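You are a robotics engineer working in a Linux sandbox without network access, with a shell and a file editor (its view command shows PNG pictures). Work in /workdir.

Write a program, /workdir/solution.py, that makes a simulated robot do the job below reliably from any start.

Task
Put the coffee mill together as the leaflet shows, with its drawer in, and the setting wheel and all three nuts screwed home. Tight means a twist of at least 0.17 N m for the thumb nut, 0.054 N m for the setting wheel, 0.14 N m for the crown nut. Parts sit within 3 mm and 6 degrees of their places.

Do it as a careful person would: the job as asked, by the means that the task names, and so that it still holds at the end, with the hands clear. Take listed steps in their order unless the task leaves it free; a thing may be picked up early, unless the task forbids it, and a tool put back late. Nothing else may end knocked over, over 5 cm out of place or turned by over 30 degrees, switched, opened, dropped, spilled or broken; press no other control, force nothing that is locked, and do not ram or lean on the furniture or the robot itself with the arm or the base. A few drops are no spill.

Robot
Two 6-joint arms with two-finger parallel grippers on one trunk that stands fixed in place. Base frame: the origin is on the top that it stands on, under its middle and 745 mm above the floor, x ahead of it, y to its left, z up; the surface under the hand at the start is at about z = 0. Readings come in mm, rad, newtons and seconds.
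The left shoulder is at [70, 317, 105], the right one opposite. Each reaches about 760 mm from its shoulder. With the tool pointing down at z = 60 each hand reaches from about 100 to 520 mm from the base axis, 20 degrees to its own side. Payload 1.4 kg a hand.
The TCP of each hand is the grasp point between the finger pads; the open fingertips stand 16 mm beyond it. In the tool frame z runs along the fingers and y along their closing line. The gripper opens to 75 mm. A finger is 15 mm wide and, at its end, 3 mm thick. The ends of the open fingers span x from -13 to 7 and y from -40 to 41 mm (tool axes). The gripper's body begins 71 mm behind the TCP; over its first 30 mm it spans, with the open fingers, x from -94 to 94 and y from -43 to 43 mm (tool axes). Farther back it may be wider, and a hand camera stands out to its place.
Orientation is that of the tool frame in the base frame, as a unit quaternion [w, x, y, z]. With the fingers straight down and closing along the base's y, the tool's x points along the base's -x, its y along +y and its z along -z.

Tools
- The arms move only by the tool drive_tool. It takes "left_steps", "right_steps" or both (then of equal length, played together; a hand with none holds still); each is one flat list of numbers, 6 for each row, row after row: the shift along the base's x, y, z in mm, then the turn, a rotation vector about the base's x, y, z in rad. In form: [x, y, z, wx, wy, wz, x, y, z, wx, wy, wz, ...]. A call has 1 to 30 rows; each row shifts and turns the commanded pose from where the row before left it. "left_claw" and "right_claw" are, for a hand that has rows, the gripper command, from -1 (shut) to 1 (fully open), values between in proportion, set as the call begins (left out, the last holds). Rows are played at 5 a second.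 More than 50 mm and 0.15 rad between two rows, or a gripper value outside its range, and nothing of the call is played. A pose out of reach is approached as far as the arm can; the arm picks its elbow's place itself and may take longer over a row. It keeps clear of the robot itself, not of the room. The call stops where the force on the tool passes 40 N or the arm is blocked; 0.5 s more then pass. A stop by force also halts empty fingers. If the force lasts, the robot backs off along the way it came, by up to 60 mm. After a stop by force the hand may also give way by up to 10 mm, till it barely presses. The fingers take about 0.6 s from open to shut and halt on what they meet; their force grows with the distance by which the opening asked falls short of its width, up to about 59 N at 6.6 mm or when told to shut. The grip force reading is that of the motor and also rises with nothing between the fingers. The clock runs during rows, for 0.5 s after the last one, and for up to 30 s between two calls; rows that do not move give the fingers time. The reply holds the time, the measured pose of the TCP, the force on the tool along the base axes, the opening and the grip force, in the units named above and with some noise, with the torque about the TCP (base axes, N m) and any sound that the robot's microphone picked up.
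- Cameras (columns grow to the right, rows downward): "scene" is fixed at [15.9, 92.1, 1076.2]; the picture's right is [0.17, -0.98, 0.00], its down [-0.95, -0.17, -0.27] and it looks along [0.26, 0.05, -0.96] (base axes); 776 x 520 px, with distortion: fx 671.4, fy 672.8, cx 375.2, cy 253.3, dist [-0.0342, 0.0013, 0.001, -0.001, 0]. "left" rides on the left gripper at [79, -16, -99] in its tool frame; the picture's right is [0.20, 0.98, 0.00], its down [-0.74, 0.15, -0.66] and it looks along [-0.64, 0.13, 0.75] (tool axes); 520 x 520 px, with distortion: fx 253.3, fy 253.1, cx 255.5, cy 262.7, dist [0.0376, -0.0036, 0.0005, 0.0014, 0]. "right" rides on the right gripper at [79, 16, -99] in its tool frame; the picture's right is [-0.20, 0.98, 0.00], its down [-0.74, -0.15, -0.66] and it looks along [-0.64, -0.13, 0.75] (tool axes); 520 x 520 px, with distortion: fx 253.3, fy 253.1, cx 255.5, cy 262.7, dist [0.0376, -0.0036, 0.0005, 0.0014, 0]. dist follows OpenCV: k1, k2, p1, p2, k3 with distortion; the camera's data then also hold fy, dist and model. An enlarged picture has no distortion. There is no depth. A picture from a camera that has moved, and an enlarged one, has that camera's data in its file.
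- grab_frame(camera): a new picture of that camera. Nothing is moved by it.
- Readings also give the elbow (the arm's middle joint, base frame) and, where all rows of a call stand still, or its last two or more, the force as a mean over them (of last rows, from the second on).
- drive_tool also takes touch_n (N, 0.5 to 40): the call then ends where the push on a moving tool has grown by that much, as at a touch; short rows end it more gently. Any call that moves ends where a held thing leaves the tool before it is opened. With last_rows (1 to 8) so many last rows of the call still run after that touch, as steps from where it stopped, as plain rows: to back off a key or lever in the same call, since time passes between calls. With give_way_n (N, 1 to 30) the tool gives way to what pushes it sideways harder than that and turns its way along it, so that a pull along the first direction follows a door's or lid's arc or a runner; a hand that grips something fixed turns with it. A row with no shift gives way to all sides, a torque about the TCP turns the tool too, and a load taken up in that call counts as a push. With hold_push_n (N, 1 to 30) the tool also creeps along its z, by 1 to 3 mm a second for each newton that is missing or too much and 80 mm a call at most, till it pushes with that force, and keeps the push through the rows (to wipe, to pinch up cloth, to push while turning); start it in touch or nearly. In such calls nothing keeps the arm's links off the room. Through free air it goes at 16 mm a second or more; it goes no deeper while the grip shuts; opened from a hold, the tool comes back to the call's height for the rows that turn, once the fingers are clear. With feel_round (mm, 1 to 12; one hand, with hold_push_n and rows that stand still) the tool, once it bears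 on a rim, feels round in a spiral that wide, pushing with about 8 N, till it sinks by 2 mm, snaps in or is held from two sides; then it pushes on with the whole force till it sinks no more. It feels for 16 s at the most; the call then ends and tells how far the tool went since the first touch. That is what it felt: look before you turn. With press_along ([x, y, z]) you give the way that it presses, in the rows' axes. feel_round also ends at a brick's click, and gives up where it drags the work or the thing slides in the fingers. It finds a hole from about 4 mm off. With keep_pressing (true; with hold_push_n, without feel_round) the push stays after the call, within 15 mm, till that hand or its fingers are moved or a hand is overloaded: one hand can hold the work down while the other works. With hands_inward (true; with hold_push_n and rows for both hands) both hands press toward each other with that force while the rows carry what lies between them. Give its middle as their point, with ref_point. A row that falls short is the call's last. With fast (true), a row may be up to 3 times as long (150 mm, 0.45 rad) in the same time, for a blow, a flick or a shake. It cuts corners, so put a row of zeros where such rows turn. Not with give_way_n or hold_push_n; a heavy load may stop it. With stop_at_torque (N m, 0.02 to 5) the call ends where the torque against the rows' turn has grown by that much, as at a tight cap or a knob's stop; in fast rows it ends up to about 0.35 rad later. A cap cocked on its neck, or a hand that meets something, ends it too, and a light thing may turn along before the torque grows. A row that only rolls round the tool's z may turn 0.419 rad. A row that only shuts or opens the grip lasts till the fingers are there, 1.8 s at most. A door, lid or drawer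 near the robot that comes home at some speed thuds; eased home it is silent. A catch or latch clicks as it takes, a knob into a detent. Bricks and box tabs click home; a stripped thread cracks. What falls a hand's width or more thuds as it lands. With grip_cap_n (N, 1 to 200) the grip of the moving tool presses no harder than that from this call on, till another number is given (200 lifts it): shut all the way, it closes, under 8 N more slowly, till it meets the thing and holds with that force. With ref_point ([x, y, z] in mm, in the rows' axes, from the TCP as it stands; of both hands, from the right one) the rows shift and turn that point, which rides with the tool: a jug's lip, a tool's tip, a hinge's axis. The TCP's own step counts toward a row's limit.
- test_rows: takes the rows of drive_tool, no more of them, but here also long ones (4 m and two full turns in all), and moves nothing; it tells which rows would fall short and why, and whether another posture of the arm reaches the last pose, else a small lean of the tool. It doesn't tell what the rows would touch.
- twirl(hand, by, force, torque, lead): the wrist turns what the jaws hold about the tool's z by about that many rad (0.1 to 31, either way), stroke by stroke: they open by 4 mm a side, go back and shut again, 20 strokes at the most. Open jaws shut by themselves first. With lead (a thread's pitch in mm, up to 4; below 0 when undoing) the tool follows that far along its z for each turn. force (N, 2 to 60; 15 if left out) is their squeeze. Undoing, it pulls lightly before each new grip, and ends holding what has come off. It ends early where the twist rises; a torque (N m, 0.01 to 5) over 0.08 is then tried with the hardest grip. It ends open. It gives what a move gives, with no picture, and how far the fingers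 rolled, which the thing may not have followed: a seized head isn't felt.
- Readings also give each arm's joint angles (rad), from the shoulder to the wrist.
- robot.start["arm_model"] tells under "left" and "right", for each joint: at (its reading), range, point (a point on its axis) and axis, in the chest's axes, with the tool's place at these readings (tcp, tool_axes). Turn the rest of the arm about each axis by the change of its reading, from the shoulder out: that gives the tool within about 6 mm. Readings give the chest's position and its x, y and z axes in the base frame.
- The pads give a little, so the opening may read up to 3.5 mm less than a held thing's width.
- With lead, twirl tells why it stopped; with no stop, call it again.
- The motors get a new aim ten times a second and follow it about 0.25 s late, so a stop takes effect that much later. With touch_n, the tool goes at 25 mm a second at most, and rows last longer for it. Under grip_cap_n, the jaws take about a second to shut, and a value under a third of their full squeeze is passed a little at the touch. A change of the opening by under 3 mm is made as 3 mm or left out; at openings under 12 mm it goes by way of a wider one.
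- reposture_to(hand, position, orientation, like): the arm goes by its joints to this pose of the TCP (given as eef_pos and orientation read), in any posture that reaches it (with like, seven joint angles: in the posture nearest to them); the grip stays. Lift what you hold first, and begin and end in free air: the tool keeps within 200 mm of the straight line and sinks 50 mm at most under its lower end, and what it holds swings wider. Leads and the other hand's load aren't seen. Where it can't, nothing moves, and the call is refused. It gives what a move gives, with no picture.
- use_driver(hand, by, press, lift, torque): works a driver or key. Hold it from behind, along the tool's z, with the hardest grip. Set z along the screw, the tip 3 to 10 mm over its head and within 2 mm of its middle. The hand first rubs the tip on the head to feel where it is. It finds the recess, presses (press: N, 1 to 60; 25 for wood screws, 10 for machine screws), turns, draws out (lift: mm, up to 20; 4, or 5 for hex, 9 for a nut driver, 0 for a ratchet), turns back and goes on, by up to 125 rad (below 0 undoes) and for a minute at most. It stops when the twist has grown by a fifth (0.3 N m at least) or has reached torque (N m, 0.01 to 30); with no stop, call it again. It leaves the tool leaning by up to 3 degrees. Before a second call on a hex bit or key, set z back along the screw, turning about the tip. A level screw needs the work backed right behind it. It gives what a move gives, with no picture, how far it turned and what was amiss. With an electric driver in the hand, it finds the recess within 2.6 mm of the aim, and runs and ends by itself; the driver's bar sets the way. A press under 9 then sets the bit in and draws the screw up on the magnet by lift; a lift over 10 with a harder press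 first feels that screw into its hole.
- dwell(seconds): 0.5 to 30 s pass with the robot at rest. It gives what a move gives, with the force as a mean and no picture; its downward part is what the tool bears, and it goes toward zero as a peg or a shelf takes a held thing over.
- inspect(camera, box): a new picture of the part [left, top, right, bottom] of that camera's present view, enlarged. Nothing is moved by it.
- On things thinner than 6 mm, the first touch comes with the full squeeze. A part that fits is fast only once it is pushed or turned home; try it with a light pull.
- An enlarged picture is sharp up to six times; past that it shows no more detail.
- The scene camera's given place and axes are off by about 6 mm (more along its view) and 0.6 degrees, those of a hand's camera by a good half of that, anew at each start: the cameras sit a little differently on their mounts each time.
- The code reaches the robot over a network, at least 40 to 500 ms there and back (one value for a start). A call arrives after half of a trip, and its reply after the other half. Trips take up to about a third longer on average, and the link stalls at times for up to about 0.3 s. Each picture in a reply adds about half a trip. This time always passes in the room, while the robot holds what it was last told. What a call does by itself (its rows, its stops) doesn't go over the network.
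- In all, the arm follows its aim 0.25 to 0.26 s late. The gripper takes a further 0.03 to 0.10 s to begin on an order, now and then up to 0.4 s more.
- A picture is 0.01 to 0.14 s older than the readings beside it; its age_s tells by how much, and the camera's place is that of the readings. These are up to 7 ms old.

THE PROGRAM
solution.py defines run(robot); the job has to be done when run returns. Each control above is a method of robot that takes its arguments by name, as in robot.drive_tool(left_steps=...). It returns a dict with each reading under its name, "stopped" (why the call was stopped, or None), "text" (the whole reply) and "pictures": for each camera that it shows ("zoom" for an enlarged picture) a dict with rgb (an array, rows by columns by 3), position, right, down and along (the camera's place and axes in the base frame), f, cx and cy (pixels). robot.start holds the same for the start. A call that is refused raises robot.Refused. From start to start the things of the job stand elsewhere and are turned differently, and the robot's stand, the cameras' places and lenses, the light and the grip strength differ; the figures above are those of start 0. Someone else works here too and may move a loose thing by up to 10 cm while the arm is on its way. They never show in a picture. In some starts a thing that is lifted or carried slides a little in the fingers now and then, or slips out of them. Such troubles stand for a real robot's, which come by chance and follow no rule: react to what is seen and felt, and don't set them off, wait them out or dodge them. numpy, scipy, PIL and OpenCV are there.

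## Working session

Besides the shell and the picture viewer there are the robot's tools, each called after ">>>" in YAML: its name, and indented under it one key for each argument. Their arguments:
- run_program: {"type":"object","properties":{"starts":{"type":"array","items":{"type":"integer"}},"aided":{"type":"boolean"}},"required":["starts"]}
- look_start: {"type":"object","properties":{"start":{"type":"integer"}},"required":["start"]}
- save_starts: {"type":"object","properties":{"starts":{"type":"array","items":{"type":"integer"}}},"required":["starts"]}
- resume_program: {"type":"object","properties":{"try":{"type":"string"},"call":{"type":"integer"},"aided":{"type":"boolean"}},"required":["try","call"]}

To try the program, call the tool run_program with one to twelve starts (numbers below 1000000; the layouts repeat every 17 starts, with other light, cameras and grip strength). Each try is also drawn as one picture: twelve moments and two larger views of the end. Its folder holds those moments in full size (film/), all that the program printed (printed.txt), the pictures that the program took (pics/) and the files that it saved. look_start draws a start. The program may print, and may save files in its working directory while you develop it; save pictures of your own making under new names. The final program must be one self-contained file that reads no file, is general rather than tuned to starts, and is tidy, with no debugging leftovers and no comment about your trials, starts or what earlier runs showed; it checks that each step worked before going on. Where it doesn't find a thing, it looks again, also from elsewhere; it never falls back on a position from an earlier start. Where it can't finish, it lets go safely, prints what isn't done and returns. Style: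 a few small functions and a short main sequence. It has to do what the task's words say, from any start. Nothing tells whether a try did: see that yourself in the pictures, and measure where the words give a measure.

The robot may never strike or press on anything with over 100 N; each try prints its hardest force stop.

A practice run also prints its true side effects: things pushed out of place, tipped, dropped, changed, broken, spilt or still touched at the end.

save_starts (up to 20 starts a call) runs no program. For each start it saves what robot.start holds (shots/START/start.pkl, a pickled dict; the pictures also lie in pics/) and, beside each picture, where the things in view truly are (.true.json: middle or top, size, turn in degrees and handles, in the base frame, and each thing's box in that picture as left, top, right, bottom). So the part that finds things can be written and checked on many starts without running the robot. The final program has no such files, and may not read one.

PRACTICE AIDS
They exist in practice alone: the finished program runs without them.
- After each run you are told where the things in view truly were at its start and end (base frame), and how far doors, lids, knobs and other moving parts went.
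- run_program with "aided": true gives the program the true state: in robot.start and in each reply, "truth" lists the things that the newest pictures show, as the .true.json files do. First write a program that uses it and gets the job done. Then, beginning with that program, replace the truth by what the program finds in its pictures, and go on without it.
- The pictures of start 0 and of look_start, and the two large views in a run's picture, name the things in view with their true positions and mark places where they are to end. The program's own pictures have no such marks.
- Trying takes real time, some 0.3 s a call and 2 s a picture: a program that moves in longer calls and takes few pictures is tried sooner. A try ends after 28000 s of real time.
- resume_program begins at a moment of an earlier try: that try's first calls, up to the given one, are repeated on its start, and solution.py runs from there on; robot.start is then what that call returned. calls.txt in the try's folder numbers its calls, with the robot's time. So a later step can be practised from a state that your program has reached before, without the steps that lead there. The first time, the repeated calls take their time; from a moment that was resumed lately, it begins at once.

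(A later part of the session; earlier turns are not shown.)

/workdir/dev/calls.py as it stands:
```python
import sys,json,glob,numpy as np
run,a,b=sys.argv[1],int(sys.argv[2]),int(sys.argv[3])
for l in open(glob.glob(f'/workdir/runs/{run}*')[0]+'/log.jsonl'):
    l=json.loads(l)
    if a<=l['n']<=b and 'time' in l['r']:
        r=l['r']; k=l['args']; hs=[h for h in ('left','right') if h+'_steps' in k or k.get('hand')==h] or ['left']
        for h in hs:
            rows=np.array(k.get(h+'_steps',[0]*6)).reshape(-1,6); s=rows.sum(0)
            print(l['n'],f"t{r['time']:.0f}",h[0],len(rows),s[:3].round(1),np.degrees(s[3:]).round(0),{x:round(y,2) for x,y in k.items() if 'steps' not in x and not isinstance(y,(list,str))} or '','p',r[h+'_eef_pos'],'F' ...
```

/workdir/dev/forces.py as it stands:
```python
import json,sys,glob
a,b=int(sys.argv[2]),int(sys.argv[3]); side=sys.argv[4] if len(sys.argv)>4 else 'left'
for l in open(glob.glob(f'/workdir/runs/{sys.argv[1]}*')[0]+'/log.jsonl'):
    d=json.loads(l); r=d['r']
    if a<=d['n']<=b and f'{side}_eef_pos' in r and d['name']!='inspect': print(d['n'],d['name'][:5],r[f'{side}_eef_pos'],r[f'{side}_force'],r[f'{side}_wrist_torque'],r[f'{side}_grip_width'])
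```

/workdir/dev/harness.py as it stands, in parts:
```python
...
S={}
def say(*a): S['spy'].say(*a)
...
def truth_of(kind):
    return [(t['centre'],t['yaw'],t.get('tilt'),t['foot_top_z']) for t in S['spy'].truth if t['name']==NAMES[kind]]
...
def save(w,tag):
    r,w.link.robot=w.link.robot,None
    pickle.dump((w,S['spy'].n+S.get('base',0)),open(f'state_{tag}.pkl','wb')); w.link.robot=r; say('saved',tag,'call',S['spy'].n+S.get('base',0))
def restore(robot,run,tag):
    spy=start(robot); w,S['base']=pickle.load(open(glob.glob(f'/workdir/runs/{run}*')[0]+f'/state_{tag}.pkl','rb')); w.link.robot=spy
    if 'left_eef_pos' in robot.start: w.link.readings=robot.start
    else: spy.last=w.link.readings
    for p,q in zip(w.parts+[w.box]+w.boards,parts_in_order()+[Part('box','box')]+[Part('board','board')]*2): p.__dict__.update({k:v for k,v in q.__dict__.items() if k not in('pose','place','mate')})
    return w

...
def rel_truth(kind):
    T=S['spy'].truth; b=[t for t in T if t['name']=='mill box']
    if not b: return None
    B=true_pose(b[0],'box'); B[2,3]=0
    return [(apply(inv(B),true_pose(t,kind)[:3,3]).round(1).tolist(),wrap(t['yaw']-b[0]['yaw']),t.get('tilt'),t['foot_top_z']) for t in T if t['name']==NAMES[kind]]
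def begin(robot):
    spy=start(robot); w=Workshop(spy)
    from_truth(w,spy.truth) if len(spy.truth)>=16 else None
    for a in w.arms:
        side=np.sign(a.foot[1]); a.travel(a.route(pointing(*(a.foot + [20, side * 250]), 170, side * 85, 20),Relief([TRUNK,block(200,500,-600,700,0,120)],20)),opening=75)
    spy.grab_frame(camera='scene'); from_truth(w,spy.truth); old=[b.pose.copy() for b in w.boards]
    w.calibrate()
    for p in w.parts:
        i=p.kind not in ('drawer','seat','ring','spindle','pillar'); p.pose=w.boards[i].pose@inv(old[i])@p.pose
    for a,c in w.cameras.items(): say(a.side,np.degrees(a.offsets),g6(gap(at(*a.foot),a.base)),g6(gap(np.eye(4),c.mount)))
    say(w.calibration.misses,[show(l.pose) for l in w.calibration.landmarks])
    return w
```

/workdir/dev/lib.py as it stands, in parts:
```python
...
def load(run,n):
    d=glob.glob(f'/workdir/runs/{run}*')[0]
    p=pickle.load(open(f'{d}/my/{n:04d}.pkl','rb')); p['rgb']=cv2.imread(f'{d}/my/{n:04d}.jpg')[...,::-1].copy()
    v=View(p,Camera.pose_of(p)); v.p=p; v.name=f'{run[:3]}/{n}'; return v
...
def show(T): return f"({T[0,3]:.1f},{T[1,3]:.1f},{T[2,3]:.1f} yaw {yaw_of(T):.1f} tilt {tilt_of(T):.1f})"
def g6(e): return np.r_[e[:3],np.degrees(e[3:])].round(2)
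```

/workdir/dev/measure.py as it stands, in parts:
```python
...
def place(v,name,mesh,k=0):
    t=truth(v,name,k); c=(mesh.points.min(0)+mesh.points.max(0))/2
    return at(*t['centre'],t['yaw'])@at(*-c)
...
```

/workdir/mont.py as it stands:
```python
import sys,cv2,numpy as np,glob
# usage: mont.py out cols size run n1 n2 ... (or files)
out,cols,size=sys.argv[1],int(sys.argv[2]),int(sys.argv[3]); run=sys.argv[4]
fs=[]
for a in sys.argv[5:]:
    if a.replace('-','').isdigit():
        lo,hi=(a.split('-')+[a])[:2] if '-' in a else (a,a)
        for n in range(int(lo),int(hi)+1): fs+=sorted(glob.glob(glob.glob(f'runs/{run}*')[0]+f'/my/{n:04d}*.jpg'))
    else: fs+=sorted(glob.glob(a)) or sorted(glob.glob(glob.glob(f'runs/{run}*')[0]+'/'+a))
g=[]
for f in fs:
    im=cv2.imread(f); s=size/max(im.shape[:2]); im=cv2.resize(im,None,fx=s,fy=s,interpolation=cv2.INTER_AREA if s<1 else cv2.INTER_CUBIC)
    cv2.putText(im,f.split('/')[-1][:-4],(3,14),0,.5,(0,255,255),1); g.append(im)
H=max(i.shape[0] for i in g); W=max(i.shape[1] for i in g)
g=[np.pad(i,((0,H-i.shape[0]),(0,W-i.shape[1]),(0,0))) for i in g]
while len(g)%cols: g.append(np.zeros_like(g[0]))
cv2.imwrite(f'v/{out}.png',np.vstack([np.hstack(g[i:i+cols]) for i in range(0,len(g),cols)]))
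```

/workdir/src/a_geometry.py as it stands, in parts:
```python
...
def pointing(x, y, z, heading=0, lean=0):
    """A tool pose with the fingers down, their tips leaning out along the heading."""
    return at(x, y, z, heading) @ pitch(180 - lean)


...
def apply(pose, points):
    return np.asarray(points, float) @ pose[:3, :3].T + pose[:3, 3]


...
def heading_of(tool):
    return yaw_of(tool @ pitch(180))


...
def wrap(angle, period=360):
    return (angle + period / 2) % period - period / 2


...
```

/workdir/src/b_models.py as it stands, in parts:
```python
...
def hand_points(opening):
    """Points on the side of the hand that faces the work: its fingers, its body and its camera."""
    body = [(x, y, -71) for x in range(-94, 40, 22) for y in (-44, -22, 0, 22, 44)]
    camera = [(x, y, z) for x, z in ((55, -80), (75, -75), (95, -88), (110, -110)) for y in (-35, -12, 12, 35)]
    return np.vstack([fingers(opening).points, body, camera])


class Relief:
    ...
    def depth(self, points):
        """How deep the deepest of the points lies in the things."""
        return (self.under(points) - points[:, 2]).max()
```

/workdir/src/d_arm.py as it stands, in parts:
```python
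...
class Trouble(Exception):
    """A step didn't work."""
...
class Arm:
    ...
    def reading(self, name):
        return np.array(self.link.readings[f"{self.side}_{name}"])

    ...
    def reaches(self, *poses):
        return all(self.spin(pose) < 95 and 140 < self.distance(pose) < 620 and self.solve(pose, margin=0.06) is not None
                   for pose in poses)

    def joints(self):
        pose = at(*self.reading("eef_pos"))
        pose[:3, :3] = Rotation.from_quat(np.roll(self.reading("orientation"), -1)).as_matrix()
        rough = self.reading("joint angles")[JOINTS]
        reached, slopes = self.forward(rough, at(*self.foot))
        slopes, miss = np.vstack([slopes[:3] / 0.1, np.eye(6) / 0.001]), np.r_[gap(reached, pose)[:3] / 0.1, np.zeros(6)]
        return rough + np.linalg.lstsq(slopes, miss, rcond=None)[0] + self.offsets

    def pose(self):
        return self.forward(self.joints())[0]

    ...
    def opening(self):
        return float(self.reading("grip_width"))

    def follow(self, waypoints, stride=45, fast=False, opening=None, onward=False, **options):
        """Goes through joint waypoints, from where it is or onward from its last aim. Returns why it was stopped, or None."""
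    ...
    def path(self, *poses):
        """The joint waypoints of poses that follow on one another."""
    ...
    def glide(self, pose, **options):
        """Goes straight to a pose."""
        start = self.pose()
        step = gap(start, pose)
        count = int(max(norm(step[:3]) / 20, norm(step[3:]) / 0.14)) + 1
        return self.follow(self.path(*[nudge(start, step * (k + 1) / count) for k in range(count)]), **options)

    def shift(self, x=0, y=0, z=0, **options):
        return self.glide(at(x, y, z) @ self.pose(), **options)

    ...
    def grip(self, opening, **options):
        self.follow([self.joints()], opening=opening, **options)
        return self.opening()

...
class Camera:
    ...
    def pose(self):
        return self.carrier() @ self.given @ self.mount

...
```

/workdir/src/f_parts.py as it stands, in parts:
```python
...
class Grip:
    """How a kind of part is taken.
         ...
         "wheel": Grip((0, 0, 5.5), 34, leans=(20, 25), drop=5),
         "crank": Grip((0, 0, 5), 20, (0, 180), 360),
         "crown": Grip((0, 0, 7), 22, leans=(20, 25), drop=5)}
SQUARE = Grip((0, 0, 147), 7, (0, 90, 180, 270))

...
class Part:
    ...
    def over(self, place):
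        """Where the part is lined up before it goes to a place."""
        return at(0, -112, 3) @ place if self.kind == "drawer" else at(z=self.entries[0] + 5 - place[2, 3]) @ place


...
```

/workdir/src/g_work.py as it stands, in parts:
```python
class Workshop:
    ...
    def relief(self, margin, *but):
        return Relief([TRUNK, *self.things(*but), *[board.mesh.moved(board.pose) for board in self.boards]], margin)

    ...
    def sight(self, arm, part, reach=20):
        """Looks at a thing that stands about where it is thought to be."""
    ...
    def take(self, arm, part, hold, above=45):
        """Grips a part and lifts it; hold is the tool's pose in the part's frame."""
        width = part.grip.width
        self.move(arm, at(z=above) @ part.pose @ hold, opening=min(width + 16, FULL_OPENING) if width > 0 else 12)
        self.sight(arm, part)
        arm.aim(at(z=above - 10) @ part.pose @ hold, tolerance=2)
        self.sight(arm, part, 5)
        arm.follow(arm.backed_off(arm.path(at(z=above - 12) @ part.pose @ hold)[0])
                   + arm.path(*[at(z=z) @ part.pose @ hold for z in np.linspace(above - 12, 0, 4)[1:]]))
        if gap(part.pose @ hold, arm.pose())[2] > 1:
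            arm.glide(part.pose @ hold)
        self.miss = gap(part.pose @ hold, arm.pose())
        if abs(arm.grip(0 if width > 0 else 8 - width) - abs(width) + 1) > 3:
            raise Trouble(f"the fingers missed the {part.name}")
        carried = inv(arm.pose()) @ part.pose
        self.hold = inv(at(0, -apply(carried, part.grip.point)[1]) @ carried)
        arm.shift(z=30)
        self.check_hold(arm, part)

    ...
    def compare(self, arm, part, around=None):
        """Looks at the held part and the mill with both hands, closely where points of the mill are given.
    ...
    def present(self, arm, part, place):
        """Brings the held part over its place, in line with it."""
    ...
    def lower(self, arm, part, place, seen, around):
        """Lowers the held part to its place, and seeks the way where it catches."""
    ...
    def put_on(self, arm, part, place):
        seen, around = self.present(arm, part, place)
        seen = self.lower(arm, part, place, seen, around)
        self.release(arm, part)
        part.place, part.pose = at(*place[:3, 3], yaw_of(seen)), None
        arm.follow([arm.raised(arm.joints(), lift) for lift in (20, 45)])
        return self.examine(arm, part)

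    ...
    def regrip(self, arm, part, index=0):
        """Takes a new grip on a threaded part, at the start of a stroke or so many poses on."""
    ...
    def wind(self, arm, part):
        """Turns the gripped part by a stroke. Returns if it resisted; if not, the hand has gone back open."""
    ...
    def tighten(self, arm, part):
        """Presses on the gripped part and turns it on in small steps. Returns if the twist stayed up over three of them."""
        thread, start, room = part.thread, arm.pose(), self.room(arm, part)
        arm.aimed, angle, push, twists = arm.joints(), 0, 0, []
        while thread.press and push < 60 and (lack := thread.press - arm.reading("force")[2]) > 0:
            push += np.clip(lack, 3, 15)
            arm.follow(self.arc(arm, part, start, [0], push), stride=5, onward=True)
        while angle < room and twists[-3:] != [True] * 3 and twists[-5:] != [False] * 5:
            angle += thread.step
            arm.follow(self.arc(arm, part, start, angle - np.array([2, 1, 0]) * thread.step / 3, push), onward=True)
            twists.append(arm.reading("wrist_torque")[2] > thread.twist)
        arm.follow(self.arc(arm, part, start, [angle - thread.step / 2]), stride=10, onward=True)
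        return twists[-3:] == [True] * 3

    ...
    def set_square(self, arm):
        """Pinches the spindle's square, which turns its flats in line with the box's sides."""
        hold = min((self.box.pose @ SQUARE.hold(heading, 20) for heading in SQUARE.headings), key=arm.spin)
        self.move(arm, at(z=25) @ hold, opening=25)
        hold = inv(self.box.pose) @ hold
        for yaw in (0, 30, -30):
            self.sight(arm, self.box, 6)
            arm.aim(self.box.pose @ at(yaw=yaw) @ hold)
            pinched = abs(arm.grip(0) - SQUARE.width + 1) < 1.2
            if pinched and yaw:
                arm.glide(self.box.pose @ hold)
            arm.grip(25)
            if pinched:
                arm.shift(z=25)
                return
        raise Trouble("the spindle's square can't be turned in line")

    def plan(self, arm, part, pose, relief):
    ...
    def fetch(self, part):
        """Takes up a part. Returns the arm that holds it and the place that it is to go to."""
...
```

>>> resume_program:
  try: "035_start9"
  call: 834
  aided: true

```text
start 9: the program crashed; ended at 1552 s after 38 calls; force stops 0; side effects: none; picture: runs/039_start9/film.png
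truly, at the start (base frame, mm): mill box middle [298.0, 214.0, 69.0], turned -80.0 degrees; grounds drawer middle [275.0, 508.0, 29.0], turned -87.0 degrees; burr seat middle [288.0, 375.0, 21.0], turned 3.0 degrees; burr ring middle [417.0, 449.0, 18.0], turned -87.0 degrees; burr spindle middle [426.0, 374.0, 64.0], turned -87.0 degrees; bean hopper middle [424.0, -169.0, 24.0], turned -89.0 degrees; brass pillar middle [417.0, 551.0, 33.0], turned -87.0 degrees; brass pillar middle [419.0, 506.0, 33.0], turned -87.0 degrees; bearing bridge middle [392.0, -79.0, 19.0], turned 1.0 degrees; thrust washer middle [257.0, -81.0, 18.0], turned -89.0 degrees; mill crank middle [330.0, -17.0, 34.0], turned 1.0 degrees; thumb nut middle [243.0, -142.0, 14.0], turned -89.0 degrees; thumb nut middle [244.0, -197.0, 14.0], turned -89.0 degrees; setting wheel middle [308.0, -136.0, 13.0], turned -89.0 degrees; crown nut middle [309.0, -196.0, 17.0], turned -89.0 degrees; crank board middle [343.0, -105.0, 8.0], turned -89.0 degrees
truly, at the end (base frame, mm): mill box middle [203.0, 139.0, 69.0], turned -105.0 degrees; grounds drawer middle [189.0, 142.0, 31.0], turned -105.0 degrees; burr seat middle [210.0, 136.0, 66.0], turned -105.0 degrees; burr ring middle [211.0, 136.0, 77.0], turned 169.0 degrees; burr spindle middle [210.0, 136.0, 111.0], turned 48.0 degrees; bean hopper middle [211.0, 136.0, 97.0], turned -104.0 degrees; brass pillar middle [225.0, 184.0, 92.0], turned -166.0 degrees; brass pillar middle [198.0, 89.0, 92.0], turned -173.0 degrees; bearing bridge middle [211.0, 136.0, 120.0], turned -105.0 degrees; thrust washer middle [210.0, 135.0, 125.0], turned -78.0 degrees; mill crank middle [334.0, -17.0, 34.0], turned 1.0 degrees; thumb nut middle [224.0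, 185.0, 129.0], turned -40.0 degrees; thumb nut middle [198.0, 88.0, 129.0], turned -42.0 degrees; setting wheel middle [210.0, 136.0, 133.0], turned -173.0 degrees; crown nut middle [312.0, -194.0, 17.0], turned -90.0 degrees; crank board middle [346.0, -104.0, 8.0], turned -90.0 degrees
Traceback (most recent call last):
  File "solution.py", line 14, in run
    w.set_square(arm); state('square'); save(w,'square')
    ~~~~~~~~~~~~^^^^^
  File "/workdir/src/g_work.py", line 403, in set_square
    raise Trouble("the spindle's square can't be turned in line")
lib.Trouble: the spindle's square can't be turned in line
```

```bash
cd /workdir && cut -c1-200 runs/039_start9/out.txt; python dev/forces.py 039 1 16
```

```text
[13 t=1515] tight wheel -70.0 spindle 150.0 diff 140.0 F [-1.1  1.1 -0.8] T [-0.06 -0.07 -0.03] w 32.6 z 143.0 h -2.1 -105.0
[15 t=1517] open wheel -70.0 spindle 151.0 diff 139.0 F [-1.   0.7 -0.9] T [-0.07 -0.02 -0.07] w 43.7 z 142.7 h -1.7 -105.0
[17 t=1519] up wheel -70.0 spindle 151.0 diff 139.0 F [-1.7  1.7 -3.1] T [-0.05  0.02 -0.02] w 43.7 z 170.3 h -1.5 -105.0
[19 t=1519] [ 0.35 -0.51  0.68 -0.1   0.11 -1.09]
2 drive [211.9, 138.5, 146.4] [-1.1, 1.4, 0.6] [-0.06, 0.05, 0.02] 49.6
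3 drive [212.3, 139.7, 142.1] [0.2, 0.2, -0.6] [-0.01, -0.03, 0.0] 49.6
4 drive [212.8, 140.2, 142.0] [-0.8, -0.7, 1.3] [0.05, 0.02, 0.02] 32.8
5 drive [211.6, 141.4, 141.6] [1.5, -1.6, 15.7] [0.42, 0.55, 0.07] 32.8
6 drive [211.7, 141.4, 141.0] [-1.2, -0.8, 22.8] [0.64, 0.76, 0.05] 32.6
7 drive [211.5, 141.7, 140.5] [-1.0, -2.1, 24.4] [0.72, 0.82, 0.05] 32.6
8 drive [210.8, 142.0, 138.9] [0.6, -1.3, 25.4] [0.82, 0.89, 0.01] 32.6
9 drive [210.5, 141.5, 138.1] [-2.0, -1.6, 25.7] [0.85, 0.75, 0.24] 32.6
10 drive [210.2, 141.1, 138.6] [-2.3, 0.3, 24.4] [0.87, 0.54, 0.14] 32.6
11 drive [209.4, 141.1, 138.4] [-5.8, 0.3, 23.6] [0.76, 0.13, 0.25] 32.6
12 drive [211.5, 140.5, 141.9] [-1.1, 1.1, -0.8] [-0.06, -0.07, -0.03] 32.6
14 drive [210.6, 141.3, 141.6] [-1.0, 0.7, -0.9] [-0.07, -0.02, -0.07] 43.7
16 drive [210.8, 143.1, 169.3] [-1.7, 1.7, -3.1] [-0.05, 0.02, -0.02] 43.7
```

```bash
cd /workdir && python dev/calls.py 039 17 40 | cut -c1-200; tail -5 runs/039_start9/fits.txt | cut -c1-200; python mont.py a 3 420 039 my/0021_fit.jpg my/0027_fit.jpg my/0033_fit.jpg; ls runs/039_start9/my | grep fit
```

```text
20 t1524 l 6 [-1.9 -1.6 13.7] [ -1.  -0. -14.] {'left_claw': -0.33} p [208.0, 140.8, 185.3] F [1.7, -1.6, 1.6] T [0.03, -0.04, 0.01] w 24.6 0.2 
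22 t1527 l 3 [  1.3   0.7 -28. ] [-1. -0. -0.]  p [208.8, 142.8, 157.2] F [-0.2, -1.5, 1.9] T [0.02, -0.04, 0.06] w 24.6 0.0 
23 t1528 l 3 [ 0.4 -0.9  0.1] [0. 0. 0.]  p [210.4, 140.8, 157.2] F [1.3, -1.1, 1.1] T [0.01, 0.01, 0.01] w 24.6 0.2 
24 t1530 l 3 [-0.5  0.3  0.1] [0. 0. 0.]  p [210.8, 140.7, 158.2] F [0.1, -1.0, 0.6] T [0.0, -0.01, -0.01] w 24.6 0.0 
25 t1531 l 3 [-0.6  0.3 -0.3] [ 0.  0. -0.]  p [210.6, 140.5, 157.3] F [0.9, -2.3, 1.6] T [0.03, -0.01, 0.03] w 24.6 0.1 
26 t1533 l 3 [-0.5  0.4  0. ] [-0. -0. -0.]  p [210.3, 140.7, 157.4] F [0.1, -2.5, 1.0] T [0.05, 0.02, 0.04] w 24.6 0.1 
27 t1534 l 3 [-0.4  0.3 -0. ] [ 0.  0. -0.]  p [210.3, 142.0, 157.3] F [0.1, -1.9, 0.9] T [0.04, -0.03, 0.04] w 24.6 0.1 
28 t1536 l 3 [-0.4 -0.2  0. ] [-0. -0. -0.]  p [209.6, 140.9, 157.0] F [0.0, -2.6, 1.8] T [0.01, 0.04, 0.03] w 24.6 0.1 
29 t1538 l 1 [0. 0. 0.] [0. 0. 0.] {'left_claw': -1.0} p [209.9, 141.4, 156.9] F [-0.9, -1.2, 1.5] T [0.05, 0.01, 0.0] w 9.0 59.2 
30 t1539 l 1 [0. 0. 0.] [0. 0. 0.] {'left_claw': -0.33} p [209.7, 141.3, 156.9] F [1.1, -0.8, 0.6] T [0.01, -0.01, 0.01] w 25.0 0.1 
32 t1542 l 6 [ 1.3 -1.2  0.7] [ 1. -0. 31.]  p [210.4, 140.2, 157.8] F [0.1, -1.1, 0.5] T [-0.01, 0.02, 0.04] w 25.0 0.1 
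33 t1543 l 1 [0. 0. 0.] [0. 0. 0.] {'left_claw': -1.0} p [210.3, 140.1, 157.8] F [0.5, -0.9, 0.0] T [-0.01, -0.04, 0.0] w 9.0 59.4 
34 t1545 l 1 [0. 0. 0.] [0. 0. 0.] {'left_claw': -0.33} p [210.2, 140.0, 157.8] F [-0.6, 0.5, 0.3] T [0.01, 0.0, -0.02] w 25.0 0.1 
36 t1549 l 10 [-1.4  4.  -0.3] [ -4.   1. -60.]  p [209.2, 144.6, 157.4] F [0.6, -1.9, 1.1] T [0.02, 0.01, 0.04] w 25.0 0.1 
37 t1550 l 1 [0. 0. 0.] [0. 0. 0.] {'left_claw': -1.0} p [208.6, 143.6, 156.8] F [0.4, -1.4, 2.0] T [0.06, -0.02, 0.02] w 9.0 58.6 
38 t1551 l 1 [0. 0. 0.] [0. 0. 0.] {'left_claw': -0.33} p [208.1, 144.4, 156.2] F [0.1, -0.8, 0.2] T [-0.01, 0.02, 0.06] w 25.0 0.1 
[1]   fit sight [1]  - 0.69/1452 (214.4,138.0,-1.5 yaw -105.4 tilt 0.3)[ 0.   0.3  0.   0.2 -0.3 -0. ]
[19]   fit fit_mill [18, 19]  wheel 0.85/288 [-0.1 -0.3  0.5  0.   0.  -1.1] - 0.69/2188 [ 0.6 -0.4 -0.9 -0.1 -0.1 -0. ] [-0. -0.  0.] [ 0.1  0.  -0.2]
[21]   fit sight [21]  - 0.74/1242 (214.8,137.3,-1.4 yaw -105.1 tilt 0.2)[ 0.7  0.7 -0.7  0.3 -0.1  0.3]
[31]   fit sight [31]  - 0.74/1329 (214.6,137.3,-1.4 yaw -105.2 tilt 0.3)[-0.1  0.   0.   0.3 -0.2 -0.1]
[35]   fit sight [35]  - 0.75/1522 (215.2,137.8,-1.2 yaw -105.4 tilt 0.4)[ 0.8  0.7  0.2  0.2 -0.3 -0.3]
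0001_fit.jpg
0018_fit.jpg
0019_fit.jpg
0021_fit.jpg
0031_fit.jpg
0035_fit.jpg
```

```bash
cd /workdir && python - <<'EOF'
s=open('src/g_work.py').read()
a=s.index('        hold = inv(self.box.pose) @ hold\n        for yaw in (0, 30, -30)'); b=s.index('        raise Trouble("the spindle\'s square')
s=s[:a]+'''        hold = inv(self.box.pose) @ hold
        for yaw in (0, 30, 0, -30):
            self.sight(arm, self.box, 6)
            arm.aim(self.box.pose @ at(yaw=yaw) @ hold, tolerance=2)
            surplus = arm.grip(0) - SQUARE.width + 1
            if abs(surplus) < 0.8 and yaw:
                arm.glide(self.box.pose @ hold)
            arm.grip(25)
            if abs(surplus) < 0.8:
                arm.shift(z=25)
                return
            hold = at(z=2 * np.sign(surplus)) @ hold
'''+s[b:]
open('src/g_work.py','w').write(s)
s=open('src/f_parts.py').read()
s=s.replace("SQUARE = Grip((0, 0, 147)","SQUARE = Grip((0, 0, 149.5)")
open('src/f_parts.py','w').write(s)
EOF
```

```text
(no output)
```

>>> resume_program:
  try: "035_start9"
  call: 834
  aided: true

```text
start 9: the program crashed; ended at 1543 s after 33 calls; force stops 0; side effects: none; picture: runs/040_start9/film.png
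truly, at the start (base frame, mm): mill box middle [298.0, 214.0, 69.0], turned -80.0 degrees; grounds drawer middle [275.0, 508.0, 29.0], turned -87.0 degrees; burr seat middle [288.0, 375.0, 21.0], turned 3.0 degrees; burr ring middle [417.0, 449.0, 18.0], turned -87.0 degrees; burr spindle middle [426.0, 374.0, 64.0], turned -87.0 degrees; bean hopper middle [424.0, -169.0, 24.0], turned -89.0 degrees; brass pillar middle [417.0, 551.0, 33.0], turned -87.0 degrees; brass pillar middle [419.0, 506.0, 33.0], turned -87.0 degrees; bearing bridge middle [392.0, -79.0, 19.0], turned 1.0 degrees; thrust washer middle [257.0, -81.0, 18.0], turned -89.0 degrees; mill crank middle [330.0, -17.0, 34.0], turned 1.0 degrees; thumb nut middle [243.0, -142.0, 14.0], turned -89.0 degrees; thumb nut middle [244.0, -197.0, 14.0], turned -89.0 degrees; setting wheel middle [308.0, -136.0, 13.0], turned -89.0 degrees; crown nut middle [309.0, -196.0, 17.0], turned -89.0 degrees; crank board middle [343.0, -105.0, 8.0], turned -89.0 degrees
truly, at the end (base frame, mm): mill box middle [203.0, 138.0, 69.0], turned -105.0 degrees; grounds drawer middle [189.0, 142.0, 31.0], turned -105.0 degrees; burr seat middle [210.0, 136.0, 66.0], turned -105.0 degrees; burr ring middle [211.0, 136.0, 77.0], turned 169.0 degrees; burr spindle middle [210.0, 136.0, 111.0], turned -14.0 degrees; bean hopper middle [211.0, 135.0, 97.0], turned -104.0 degrees; brass pillar middle [225.0, 184.0, 92.0], turned -166.0 degrees; brass pillar middle [198.0, 88.0, 92.0], turned -173.0 degrees; bearing bridge middle [211.0, 136.0, 120.0], turned -105.0 degrees; thrust washer middle [211.0, 136.0, 125.0], turned -80.0 degrees; mill crank middle [334.0, -17.0, 34.0], turned 1.0 degrees; thumb nut middle [224.0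, 184.0, 129.0], turned -40.0 degrees; thumb nut middle [198.0, 88.0, 129.0], turned -42.0 degrees; setting wheel middle [210.0, 136.0, 133.0], turned 126.0 degrees; crown nut middle [312.0, -194.0, 17.0], turned -90.0 degrees; crank board middle [346.0, -104.0, 8.0], turned -90.0 degrees
Traceback (most recent call last):
  File "solution.py", line 15, in run
    p=w.parts[12]; arm,place=w.fetch(p); say(arm.side,'miss',g6(w.miss),arm.opening()); save(w,'crankheld')
                             ~~~~~~~^^^
  File "/workdir/src/g_work.py", line 437, in fetch
    self.pass_on(part, far, near)
    ~~~~~~~~~~~~^^^^^^^^^^^^^^^^^
  File "/workdir/src/g_work.py", line 428, in pass_on
    raise Trouble(f"there is no room to pass on the {part.name}")
lib.Trouble: there is no room to pass on the crank
```

```bash
cd /workdir && cut -c1-200 runs/040_start9/out.txt
```

```text
[14 t=1517] tight wheel -95.0 spindle 126.0 diff 139.0 F [-2.   0.3  0.7] T [-0.06 -0.41 -0.1 ] w 32.6 z 143.9 h -26.1 -105.0
[16 t=1519] open wheel -95.0 spindle 126.0 diff 139.0 F [-1.  -0.1 -0.3] T [-0.04 -0.01 -0.02] w 43.7 z 144.0 h -26.0 -105.0
[18 t=1521] up wheel -95.0 spindle 126.0 diff 139.0 F [-0.1  0.6 -2.2] T [ 0.01 -0.01 -0.02] w 43.7 z 170.2 h -26.0 -105.0
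[20 t=1521] [ 0.14 -0.39  0.66 -0.16  0.12 -0.55]
[33 t=1542] square wheel -129.0 spindle 91.0 diff 140.0 F [ 0.4  1.  -0.8] T [0.   0.01 0.02] w 25.1 z 185.8 h -14.8 -105.0
[33 t=1542] saved square call 867
```

```bash
cd /workdir && cat > dev/t.py <<'EOF'
import sys; sys.path.insert(0,'/workdir/dev')
from harness import *
w,_=pickle.load(open('/workdir/runs/040_start9/state_square.pkl','rb')); L,R=w.arms
p=w.parts[12]; print(show(p.pose),show(w.box.pose))
rel=w.relief(6,p)
for arm in w.arms:
  for lean in (15,20,25,30,35,40):
    for h in (0,180):
        hold=p.grip.hold(h,lean)
        if arm.spin(p.pose@hold)>95: continue
        print(arm.side,lean,h,round(arm.spin(p.pose@hold)),round(rel.depth(apply(p.pose@hold,hand_points(36))),1),arm.reaches(p.pose@hold),arm.reaches(at(z=45)@p.pose@hold),'place',round(arm.spin(w.box.pose@p.home@hold)),arm.reaches(w.box.pose@p.home@hold),[arm.reaches(w.box.pose@at(z=z)@p.over(p.home)@hold) for z in (0,5,10)])
print('max TCP z by r, spin, lean')
for r in (200,225,250,280):
  for lean in (15,20,25,30):
    row=[]
    for spin in (-75,-60,-45,-30,0,30,45,60,75):
        zs=[z for z in range(150,260,2) if L.reaches(at(*L.foot,0,-45)@pointing(r,0,z,spin,lean))]
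        row.append(max(zs) if zs else 0)
    print(r,lean,row)
EOF
OPENBLAS_NUM_THREADS=1 python dev/t.py
```

```text
(311.6,-17.2,16.0 yaw 0.6 tilt 0.0) (214.9,137.1,-1.3 yaw -105.1 tilt 0.0)
left 15 0 52 -9.1 True True place 59 True [False, False, False]
left 20 0 53 -9.2 True True place 59 True [True, False, False]
left 25 0 53 -9.3 True True place 60 True [True, True, False]
left 30 0 53 -9.5 True True place 60 True [True, True, True]
left 35 0 53 -9.4 True True place 60 True [True, True, True]
left 40 0 53 -9.4 True True place 60 True [True, True, False]
right 15 0 48 -9.1 True True place 176 False [False, False, False]
right 20 0 48 -9.2 True True place 176 False [False, False, False]
right 25 0 48 -9.3 True True place 176 False [False, False, False]
right 30 0 48 -9.5 True True place 176 False [False, False, False]
right 35 0 48 -9.4 True True place 176 False [False, False, False]
right 40 0 48 -9.4 True True place 176 False [False, False, False]
max TCP z by r, spin, lean
200 15 [158, 174, 188, 200, 210, 202, 192, 178, 164]
200 20 [156, 178, 198, 214, 228, 218, 204, 184, 164]
200 25 [154, 180, 206, 228, 248, 234, 214, 190, 162]
200 30 [0, 182, 214, 242, 258, 250, 224, 192, 158]
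225 15 [164, 180, 194, 206, 216, 208, 198, 184, 168]
225 20 [164, 186, 206, 222, 236, 224, 210, 192, 170]
225 25 [162, 190, 216, 238, 256, 242, 222, 198, 170]
225 30 [158, 194, 226, 254, 258, 258, 236, 204, 168]
250 15 [168, 184, 198, 208, 218, 212, 202, 188, 172]
250 20 [168, 190, 210, 226, 240, 230, 216, 196, 174]
250 25 [168, 196, 224, 244, 258, 248, 228, 204, 176]
250 30 [166, 202, 236, 258, 258, 258, 242, 210, 174]
280 15 [168, 186, 200, 210, 220, 212, 202, 188, 172]
280 20 [170, 194, 214, 228, 242, 232, 218, 198, 176]
280 25 [170, 202, 228, 248, 258, 252, 232, 208, 178]
280 30 [170, 208, 242, 258, 258, 258, 248, 216, 178]
```

```bash
cd /workdir && sed -i 's/"crank": Grip((0, 0, 5), 20, (0, 180), 360),/"crank": Grip((0, 0, 5), 20, (0, 180), 360, (20, 25, 30)),/' src/f_parts.py && cat > solution.py <<'EOF'
import sys; sys.path.insert(0,'/workdir/dev')
from harness import *
def run(robot):
    w=restore(robot,'040_start9','square'); L,R=w.arms; arm=L
    S['quiet']=('fit_mill','sight','check_hold','calibrate')
    def state(*tag):
        S['spy'].inspect(camera='right',box=[100,100,420,420]); a,b=rel_truth('wheel')[0],rel_truth('spindle')[0]
        say(*tag,'wheel',a[1],'spindle',b[1],'diff',wrap(a[1]-b[1]),'F',arm.reading('force'),'T',arm.reading('wrist_torque'),'w',arm.opening(),'z',round(arm.pose()[2,3],1),'h',round(heading_of(arm.pose()),1),truth_of('box')[0][1])
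    p=w.parts[12]; arm,place=w.fetch(p); say(arm.side,'miss',g6(w.miss),arm.opening()); save(w,'crankheld')
    r=w.put_on(arm,p,place); say('put',r if r is None else g6(r),rel_truth('crank')); state('crank'); save(w,'crank')
    p=w.parts[13]; arm,place=w.fetch(p); say(arm.side,'miss',g6(w.miss),arm.opening())
    p.grip.drop=9
    seen,around=w.present(arm,p,place); seen=w.lower(arm,p,place,seen,around); say(rel_truth('crown'))
    for k in range(3):
        arm.shift(z=-4); seen=w.compare(arm,p,around); say(rel_truth('crown'),arm.reading('force'))
    save(w,'crownon')
EOF
```

```text
(no output)
```

>>> resume_program:
  try: "040_start9"
  call: 867
  aided: true

```text
start 9: the program ran to its end; ended at 1666 s after 79 calls; force stops 0; side effects: cm crown is still touched; picture: runs/041_start9/film.png
truly, at the start (base frame, mm): mill box middle [298.0, 214.0, 69.0], turned -80.0 degrees; grounds drawer middle [275.0, 508.0, 29.0], turned -87.0 degrees; burr seat middle [288.0, 375.0, 21.0], turned 3.0 degrees; burr ring middle [417.0, 449.0, 18.0], turned -87.0 degrees; burr spindle middle [426.0, 374.0, 64.0], turned -87.0 degrees; bean hopper middle [424.0, -169.0, 24.0], turned -89.0 degrees; brass pillar middle [417.0, 551.0, 33.0], turned -87.0 degrees; brass pillar middle [419.0, 506.0, 33.0], turned -87.0 degrees; bearing bridge middle [392.0, -79.0, 19.0], turned 1.0 degrees; thrust washer middle [257.0, -81.0, 18.0], turned -89.0 degrees; mill crank middle [330.0, -17.0, 34.0], turned 1.0 degrees; thumb nut middle [243.0, -142.0, 14.0], turned -89.0 degrees; thumb nut middle [244.0, -197.0, 14.0], turned -89.0 degrees; setting wheel middle [308.0, -136.0, 13.0], turned -89.0 degrees; crown nut middle [309.0, -196.0, 17.0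], turned -89.0 degrees; crank board middle [343.0, -105.0, 8.0], turned -89.0 degrees
truly, at the end (base frame, mm): mill box middle [203.0, 138.0, 69.0], turned -105.0 degrees; grounds drawer middle [189.0, 142.0, 31.0], turned -105.0 degrees; burr seat middle [210.0, 136.0, 66.0], turned -105.0 degrees; burr ring middle [211.0, 136.0, 77.0], turned 168.0 degrees; burr spindle middle [211.0, 136.0, 111.0], turned -13.0 degrees; bean hopper middle [211.0, 135.0, 97.0], turned -104.0 degrees; brass pillar middle [225.0, 184.0, 92.0], turned -166.0 degrees; brass pillar middle [198.0, 88.0, 92.0], turned -173.0 degrees; bearing bridge middle [211.0, 136.0, 120.0], turned -105.0 degrees; thrust washer middle [211.0, 136.0, 125.0], turned -80.0 degrees; mill crank middle [206.0, 118.0, 161.0], turned -103.0 degrees; thumb nut middle [224.0, 184.0, 129.0], turned -40.0 degrees; thumb nut middle [198.0, 88.0, 129.0], turned -42.0 degrees; setting wheel middle [211.0, 137.0, 133.0], turned 127.0 degrees; crown nut middle [211.0, 137.0, 166.0], turned -27.0 degrees; crank board middle [346.0, -104.0, 8.0], turned -90.0 degrees
```

```bash
cd /workdir && cut -c1-200 runs/041_start9/out.txt
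```

```text
[10 t=1560] left miss [ 0.32 -0.72  0.04  0.05  0.07  0.21] 19.5
[10 t=1560] saved crankheld call 877
[16 t=1577]     seen (-0.13,3.58,180.6) yaw 0.6 tilt 1.6 [-0.21 -0.87 69.02]
[21 t=1584]     seen (-2.02,0.33,167.8) yaw -0.7 tilt 0.4 [ 0.37 -0.84 69.11]
[25 t=1589]     seen (-1.03,0.69,167.3) yaw -0.0 tilt 0.2 [ 0.47 -0.84 69.24]
[28 t=1592]     seen (-1.23,0.54,156.2) yaw -0.2 tilt 0.2 [ 0.7  -0.49 69.85]
[31 t=1595]     seen (-0.46,1.17,152.8) yaw 0.0 tilt 1.6 [ 0.69 -0.47 68.86]
[34 t=1598]     seen (-0.58,1.16,152.7) yaw -0.0 tilt 1.6 [ 0.78 -0.42 68.64]
[37 t=1602]     seen (-0.58,0.23,145.6) yaw 0.3 tilt 1.5 [ 0.14 -0.87 68.83]
[40 t=1605]     seen (-0.33,0.23,143.8) yaw 0.4 tilt 0.4 [ 0.36 -0.58 68.73]
[44 t=1609] put [-0.33  0.33  1.28  0.46  0.35  0.43] [([-0.8, -0.2, 143.0], 0.0, 0, [143.0, 179.0])]
[45 t=1609] crank wheel -129.0 spindle 92.0 diff 139.0 F [-2.2 -0.2 -2.9] T [ 0.   -0.04  0.  ] w 30.6 z 199.5 h -105.7 -105.0
[45 t=1609] saved crank call 912
[55 t=1633] left miss [ 0.96 -2.33 -1.1  -0.23 -0.2  -0.11] 19.8
[60 t=1644]     seen (1.18,-1.44,169.3) yaw 74.8 tilt 0.8 [ 0.36 -0.58 68.73]
[64 t=1650]     seen (-1.71,0.66,166.1) yaw 75.4 tilt 0.5 [-0.4  -0.07 69.16]
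[67 t=1653]     seen (0.07,-0.06,167.4) yaw 75.4 tilt 0.1 [-0.73  0.18 69.12]
[70 t=1656]     seen (0.19,0.07,158.4) yaw 75.9 tilt 0.2 [-0.71  0.17 68.95]
[70 t=1656] [([-0.1, -0.3, 158.5], 76.0, 0, [159.0, 176.0])]
[73 t=1658]     seen (0.49,-0.21,157.5) yaw 75.9 tilt 0.2 [-0.78  0.05 69.38]
[73 t=1658] [([0.1, -1.2, 157.5], 76.0, 0, [158.0, 175.0])] [ 0.7 -0.8  2.6]
[76 t=1662]     seen (0.52,-0.05,157.4) yaw 75.9 tilt 0.9 [-0.79  0.45 69.06]
[76 t=1662] [([-1.1, -0.5, 157.5], 77.0, 0, [158.0, 175.0])] [-0.9 -0.7  5.1]
[79 t=1664]     seen (0.40,-0.03,157.2) yaw 75.1 tilt 1.2 [ 0.01  0.83 68.86]
[79 t=1664] [([-1.1, -0.5, 157.5], 78.0, 1, [158.0, 175.0])] [-0.8 -0.1  9.4]
[79 t=1664] saved crownon call 946
```

```bash
cd /workdir && cat > solution.py <<'EOF'
import sys; sys.path.insert(0,'/workdir/dev')
from harness import *
def run(robot):
    w=restore(robot,'041_start9','crownon'); L,R=w.arms; arm=L
    S['quiet']=('fit_mill','sight','check_hold','calibrate')
    p=w.parts[13]; p.place,p.pose=at(z=157.4),None
    def state(*tag):
        S['spy'].inspect(camera='right',box=[100,100,420,420]); a,b=rel_truth('crown')[0],rel_truth('spindle')[0]
        say(*tag,'crown',a[1],'spindle',b[1],'diff',wrap(a[1]-b[1]),a[3],'wheel',wrap(rel_truth('wheel')[0][1]-b[1]),'F',arm.reading('force'),'T',arm.reading('wrist_torque'),'w',arm.opening(),'z',round(arm.pose()[2,3],1),truth_of('box')[0][1])
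        return b[1]
    arm.shift(z=10)
    s0=state('start')
    for k in range(25):
        stopped=w.wind(arm,p); s=state(k,stopped,round(p.place[2,3],1))
        if abs(wrap(s-s0))>15: break
        s0=s
        w.regrip(arm,p)
    save(w,'crowndown')
    w.regrip(arm,p); start=arm.pose(); arm.aimed=arm.joints(); angle=push=0
    for press in (7,14,21,28,35):
        while push<70 and (lack:=press-arm.reading('force')[2])>0:
            push+=np.clip(lack,2,10); arm.follow(w.arc(arm,p,start,[angle],push),stride=5,onward=True)
        for k in range(2):
            angle+=13; arm.follow(w.arc(arm,p,start,angle-np.array([8,4,0]),push),onward=True); state('press',press,round(push))
    arm.follow(w.arc(arm,p,start,[angle-6]),stride=10,onward=True); state('off')
EOF
```

```text
(no output)
```

>>> resume_program:
  try: "041_start9"
  call: 946
  aided: true

```text
start 9: the program crashed; ended at 1876 s after 113 calls; force stops 0; side effects: none; picture: runs/042_start9/film.png
truly, at the start (base frame, mm): mill box middle [298.0, 214.0, 69.0], turned -80.0 degrees; grounds drawer middle [275.0, 508.0, 29.0], turned -87.0 degrees; burr seat middle [288.0, 375.0, 21.0], turned 3.0 degrees; burr ring middle [417.0, 449.0, 18.0], turned -87.0 degrees; burr spindle middle [426.0, 374.0, 64.0], turned -87.0 degrees; bean hopper middle [424.0, -169.0, 24.0], turned -89.0 degrees; brass pillar middle [417.0, 551.0, 33.0], turned -87.0 degrees; brass pillar middle [419.0, 506.0, 33.0], turned -87.0 degrees; bearing bridge middle [392.0, -79.0, 19.0], turned 1.0 degrees; thrust washer middle [257.0, -81.0, 18.0], turned -89.0 degrees; mill crank middle [330.0, -17.0, 34.0], turned 1.0 degrees; thumb nut middle [243.0, -142.0, 14.0], turned -89.0 degrees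; thumb nut middle [244.0, -197.0, 14.0], turned -89.0 degrees; setting wheel middle [308.0, -136.0, 13.0], turned -89.0 degrees; crown nut middle [309.0, -196.0, 17.0], turned -89.0 degrees; crank board middle [343.0, -105.0, 8.0], turned -89.0 degrees
truly, at the end (base frame, mm): mill box middle [203.0, 138.0, 69.0], turned -105.0 degrees; grounds drawer middle [189.0, 142.0, 31.0], turned -105.0 degrees; burr seat middle [211.0, 135.0, 66.0], turned -105.0 degrees; burr ring middle [211.0, 135.0, 77.0], turned 168.0 degrees; burr spindle middle [211.0, 136.0, 111.0], turned -81.0 degrees; bean hopper middle [211.0, 135.0, 97.0], turned -104.0 degrees; brass pillar middle [225.0, 184.0, 92.0], turned -166.0 degrees; brass pillar middle [198.0, 88.0, 92.0], turned -173.0 degrees; bearing bridge middle [211.0, 136.0, 120.0], turned -105.0 degrees; thrust washer middle [211.0, 136.0, 125.0], turned -78.0 degrees; mill crank middle [192.0, 131.0, 161.0], turned -167.0 degrees; thumb nut middle [224.0, 184.0, 129.0], turned -40.0 degrees; thumb nut middle [198.0, 88.0, 129.0], turned -42.0 degrees; setting wheel middle [211.0, 136.0, 133.0], turned 58.0 degrees; crown nut middle [211.0, 136.0, 160.0], turned -89.0 degrees; crank board middle [346.0, -104.0, 8.0], turned -90.0 degrees
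Traceback (most recent call last):
  File "solution.py", line 19, in run
    w.regrip(arm,p); start=arm.pose(); arm.aimed=arm.joints(); angle=push=0
    ~~~~~~~~^^^^^^^
  File "/workdir/src/g_work.py", line 339, in regrip
    self.sight(arm, self.box, 6)
    ~~~~~~~~~~^^^^^^^^^^^^^^^^^^
  File "/workdir/src/g_work.py", line 94, in sight
    raise Trouble(f"the {part.name} isn't where it was")
lib.Trouble: the box isn't where it was
```

```bash
cd /workdir && cut -c1-200 runs/042_start9/out.txt
```

```text
[2 t=1667] start crown 78.0 spindle 93.0 diff -15.0 [158.0, 175.0] wheel 139.0 F [-1.2  1.8 -1.1] T [ 0.06 -0.05 -0.01] w 19.5 z 176.8 -105.0
[6 t=1675] 0 False 157.1 crown -24.0 spindle 92.0 diff -116.0 [158.0, 175.0] wheel 139.0 F [0.1 0.4 0.3] T [-0.05 -0.02 -0.04] w 38.4 z 173.6 -105.0
[15 t=1691] 1 False 156.8 crown -153.0 spindle 90.0 diff 117.0 [157.0, 174.0] wheel 139.0 F [-0.4  2.1 -3.2] T [-0.07  0.01 -0.01] w 37.8 z 176.2 -105.0
[21 t=1702] 2 False 156.4 crown 78.0 spindle 89.0 diff -11.0 [157.0, 174.0] wheel 139.0 F [ 0.6  0.  -0.4] T [-0.03  0.02 -0.01] w 38.4 z 176.9 -105.0
[29 t=1716] 3 False 156.1 crown -49.0 spindle 87.0 diff -136.0 [157.0, 174.0] wheel 139.0 F [ 0.9 -0.6  0. ] T [-0.04  0.07 -0.06] w 37.8 z 171.8 -105.0
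[36 t=1728] 4 False 155.7 crown 177.0 spindle 86.0 diff 91.0 [156.0, 173.0] wheel 139.0 F [-0.4  2.3 -1.4] T [-0.03  0.    0.  ] w 37.6 z 174.4 -105.0
[42 t=1740] 5 False 155.3 crown 44.0 spindle 85.0 diff -41.0 [156.0, 173.0] wheel 139.0 F [-0.8  1.6 -2.4] T [-0.04  0.02 -0.04] w 37.4 z 174.1 -105.0
[48 t=1752] 6 False 154.9 crown -89.0 spindle 83.0 diff -172.0 [155.0, 173.0] wheel 140.0 F [ 0.4  1.1 -1.5] T [-0.02  0.02 -0.02] w 38.4 z 174.3 -105.0
[54 t=1763] 7 False 154.6 crown 138.0 spindle 82.0 diff 56.0 [155.0, 172.0] wheel 139.0 F [ 0.   1.  -0.4] T [0.02 0.03 0.04] w 38.2 z 174.1 -105.0
[60 t=1775] 8 False 154.2 crown 7.0 spindle 81.0 diff -74.0 [155.0, 172.0] wheel 139.0 F [-0.6  1.2 -1.6] T [-0.04 -0.04 -0.02] w 37.9 z 173.8 -105.0
[66 t=1786] 9 False 153.8 crown -123.0 spindle 80.0 diff 157.0 [154.0, 171.0] wheel 139.0 F [ 0.8  0.8 -0.9] T [-0.03  0.   -0.04] w 38.4 z 174.3 -105.0
[73 t=1799] 10 False 153.4 crown 103.0 spindle 78.0 diff 25.0 [154.0, 171.0] wheel 140.0 F [-0.4 -0.7  1.3] T [ 0.05 -0.02  0.05] w 38.4 z 171.9 -105.0
[79 t=1811] 11 False 153.1 crown -31.0 spindle 76.0 diff -107.0 [154.0, 171.0] wheel 139.0 F [-0.6  0.7 -2.4] T [ 0.   -0.03 -0.03] w 38.2 z 171.5 -105.0
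[85 t=1823] 12 False 152.7 crown -166.0 spindle 74.0 diff 120.0 [153.0, 170.0] wheel 139.0 F [-0.1  0.6 -1.8] T [-0.05  0.04  0.  ] w 38.4 z 171.4 -105.0
[91 t=1834] 13 False 152.3 crown 59.0 spindle 72.0 diff -13.0 [153.0, 170.0] wheel 139.0 F [ 0.   1.3 -1.3] T [-0.03  0.04 -0.02] w 38.2 z 171.1 -105.0
[97 t=1846] 14 False 151.9 crown -76.0 spindle 70.0 diff -146.0 [153.0, 170.0] wheel 139.0 F [ 0.4 -1.  -1. ] T [ 0.03 -0.01 -0.03] w 38.4 z 171.3 -105.0
[103 t=1858] 15 False 151.6 crown 149.0 spindle 69.0 diff 80.0 [152.0, 169.0] wheel 139.0 F [0.3 1.1 0.3] T [ 0.02  0.06 -0.04] w 38.4 z 171.6 -105.0
[109 t=1870] 16 False 151.2 crown 16.0 spindle 24.0 diff -8.0 [152.0, 169.0] wheel 139.0 F [ 0.1  1.8 -0.5] T [ 0.02  0.01 -0.04] w 38.2 z 169.8 -105.0
[109 t=1870] saved crowndown call 1055
```

```bash
cd /workdir && tail -4 runs/042_start9/fits.txt | cut -c1-160 && python mont.py a 3 420 042 my/0104_fit.jpg my/0110_fit.jpg my/0112_fit.jpg; ls runs/042_start9/my | grep fit | tail -4
```

```text
[104]   fit sight [104]  - 0.59/1303 (215.4,137.2,-1.5 yaw -105.7 tilt 0.4)[ 0.5 -0.2 -0.4  0.3 -0.3 -0.3]
[110]   fit sight [110]  - 0.55/1326 (214.8,136.9,-1.6 yaw -105.6 tilt 0.2)[ 0.9 -0.3 -0.1  0.2 -0.2  0.1]
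[112]   fit sight [112]  - 0.50/1350 (215.0,137.6,-1.5 yaw -105.3 tilt 0.2)[ 0.4 -0.6  0.1  0.  -0.2  0.3]
[113]   fit sight [113]  - 0.54/1059 (214.8,137.5,-1.6 yaw -105.3 tilt 0.1)[-0.6  0.   0.1  0.  -0.1  0.2]
0104_fit.jpg
0110_fit.jpg
0112_fit.jpg
0113_fit.jpg
```

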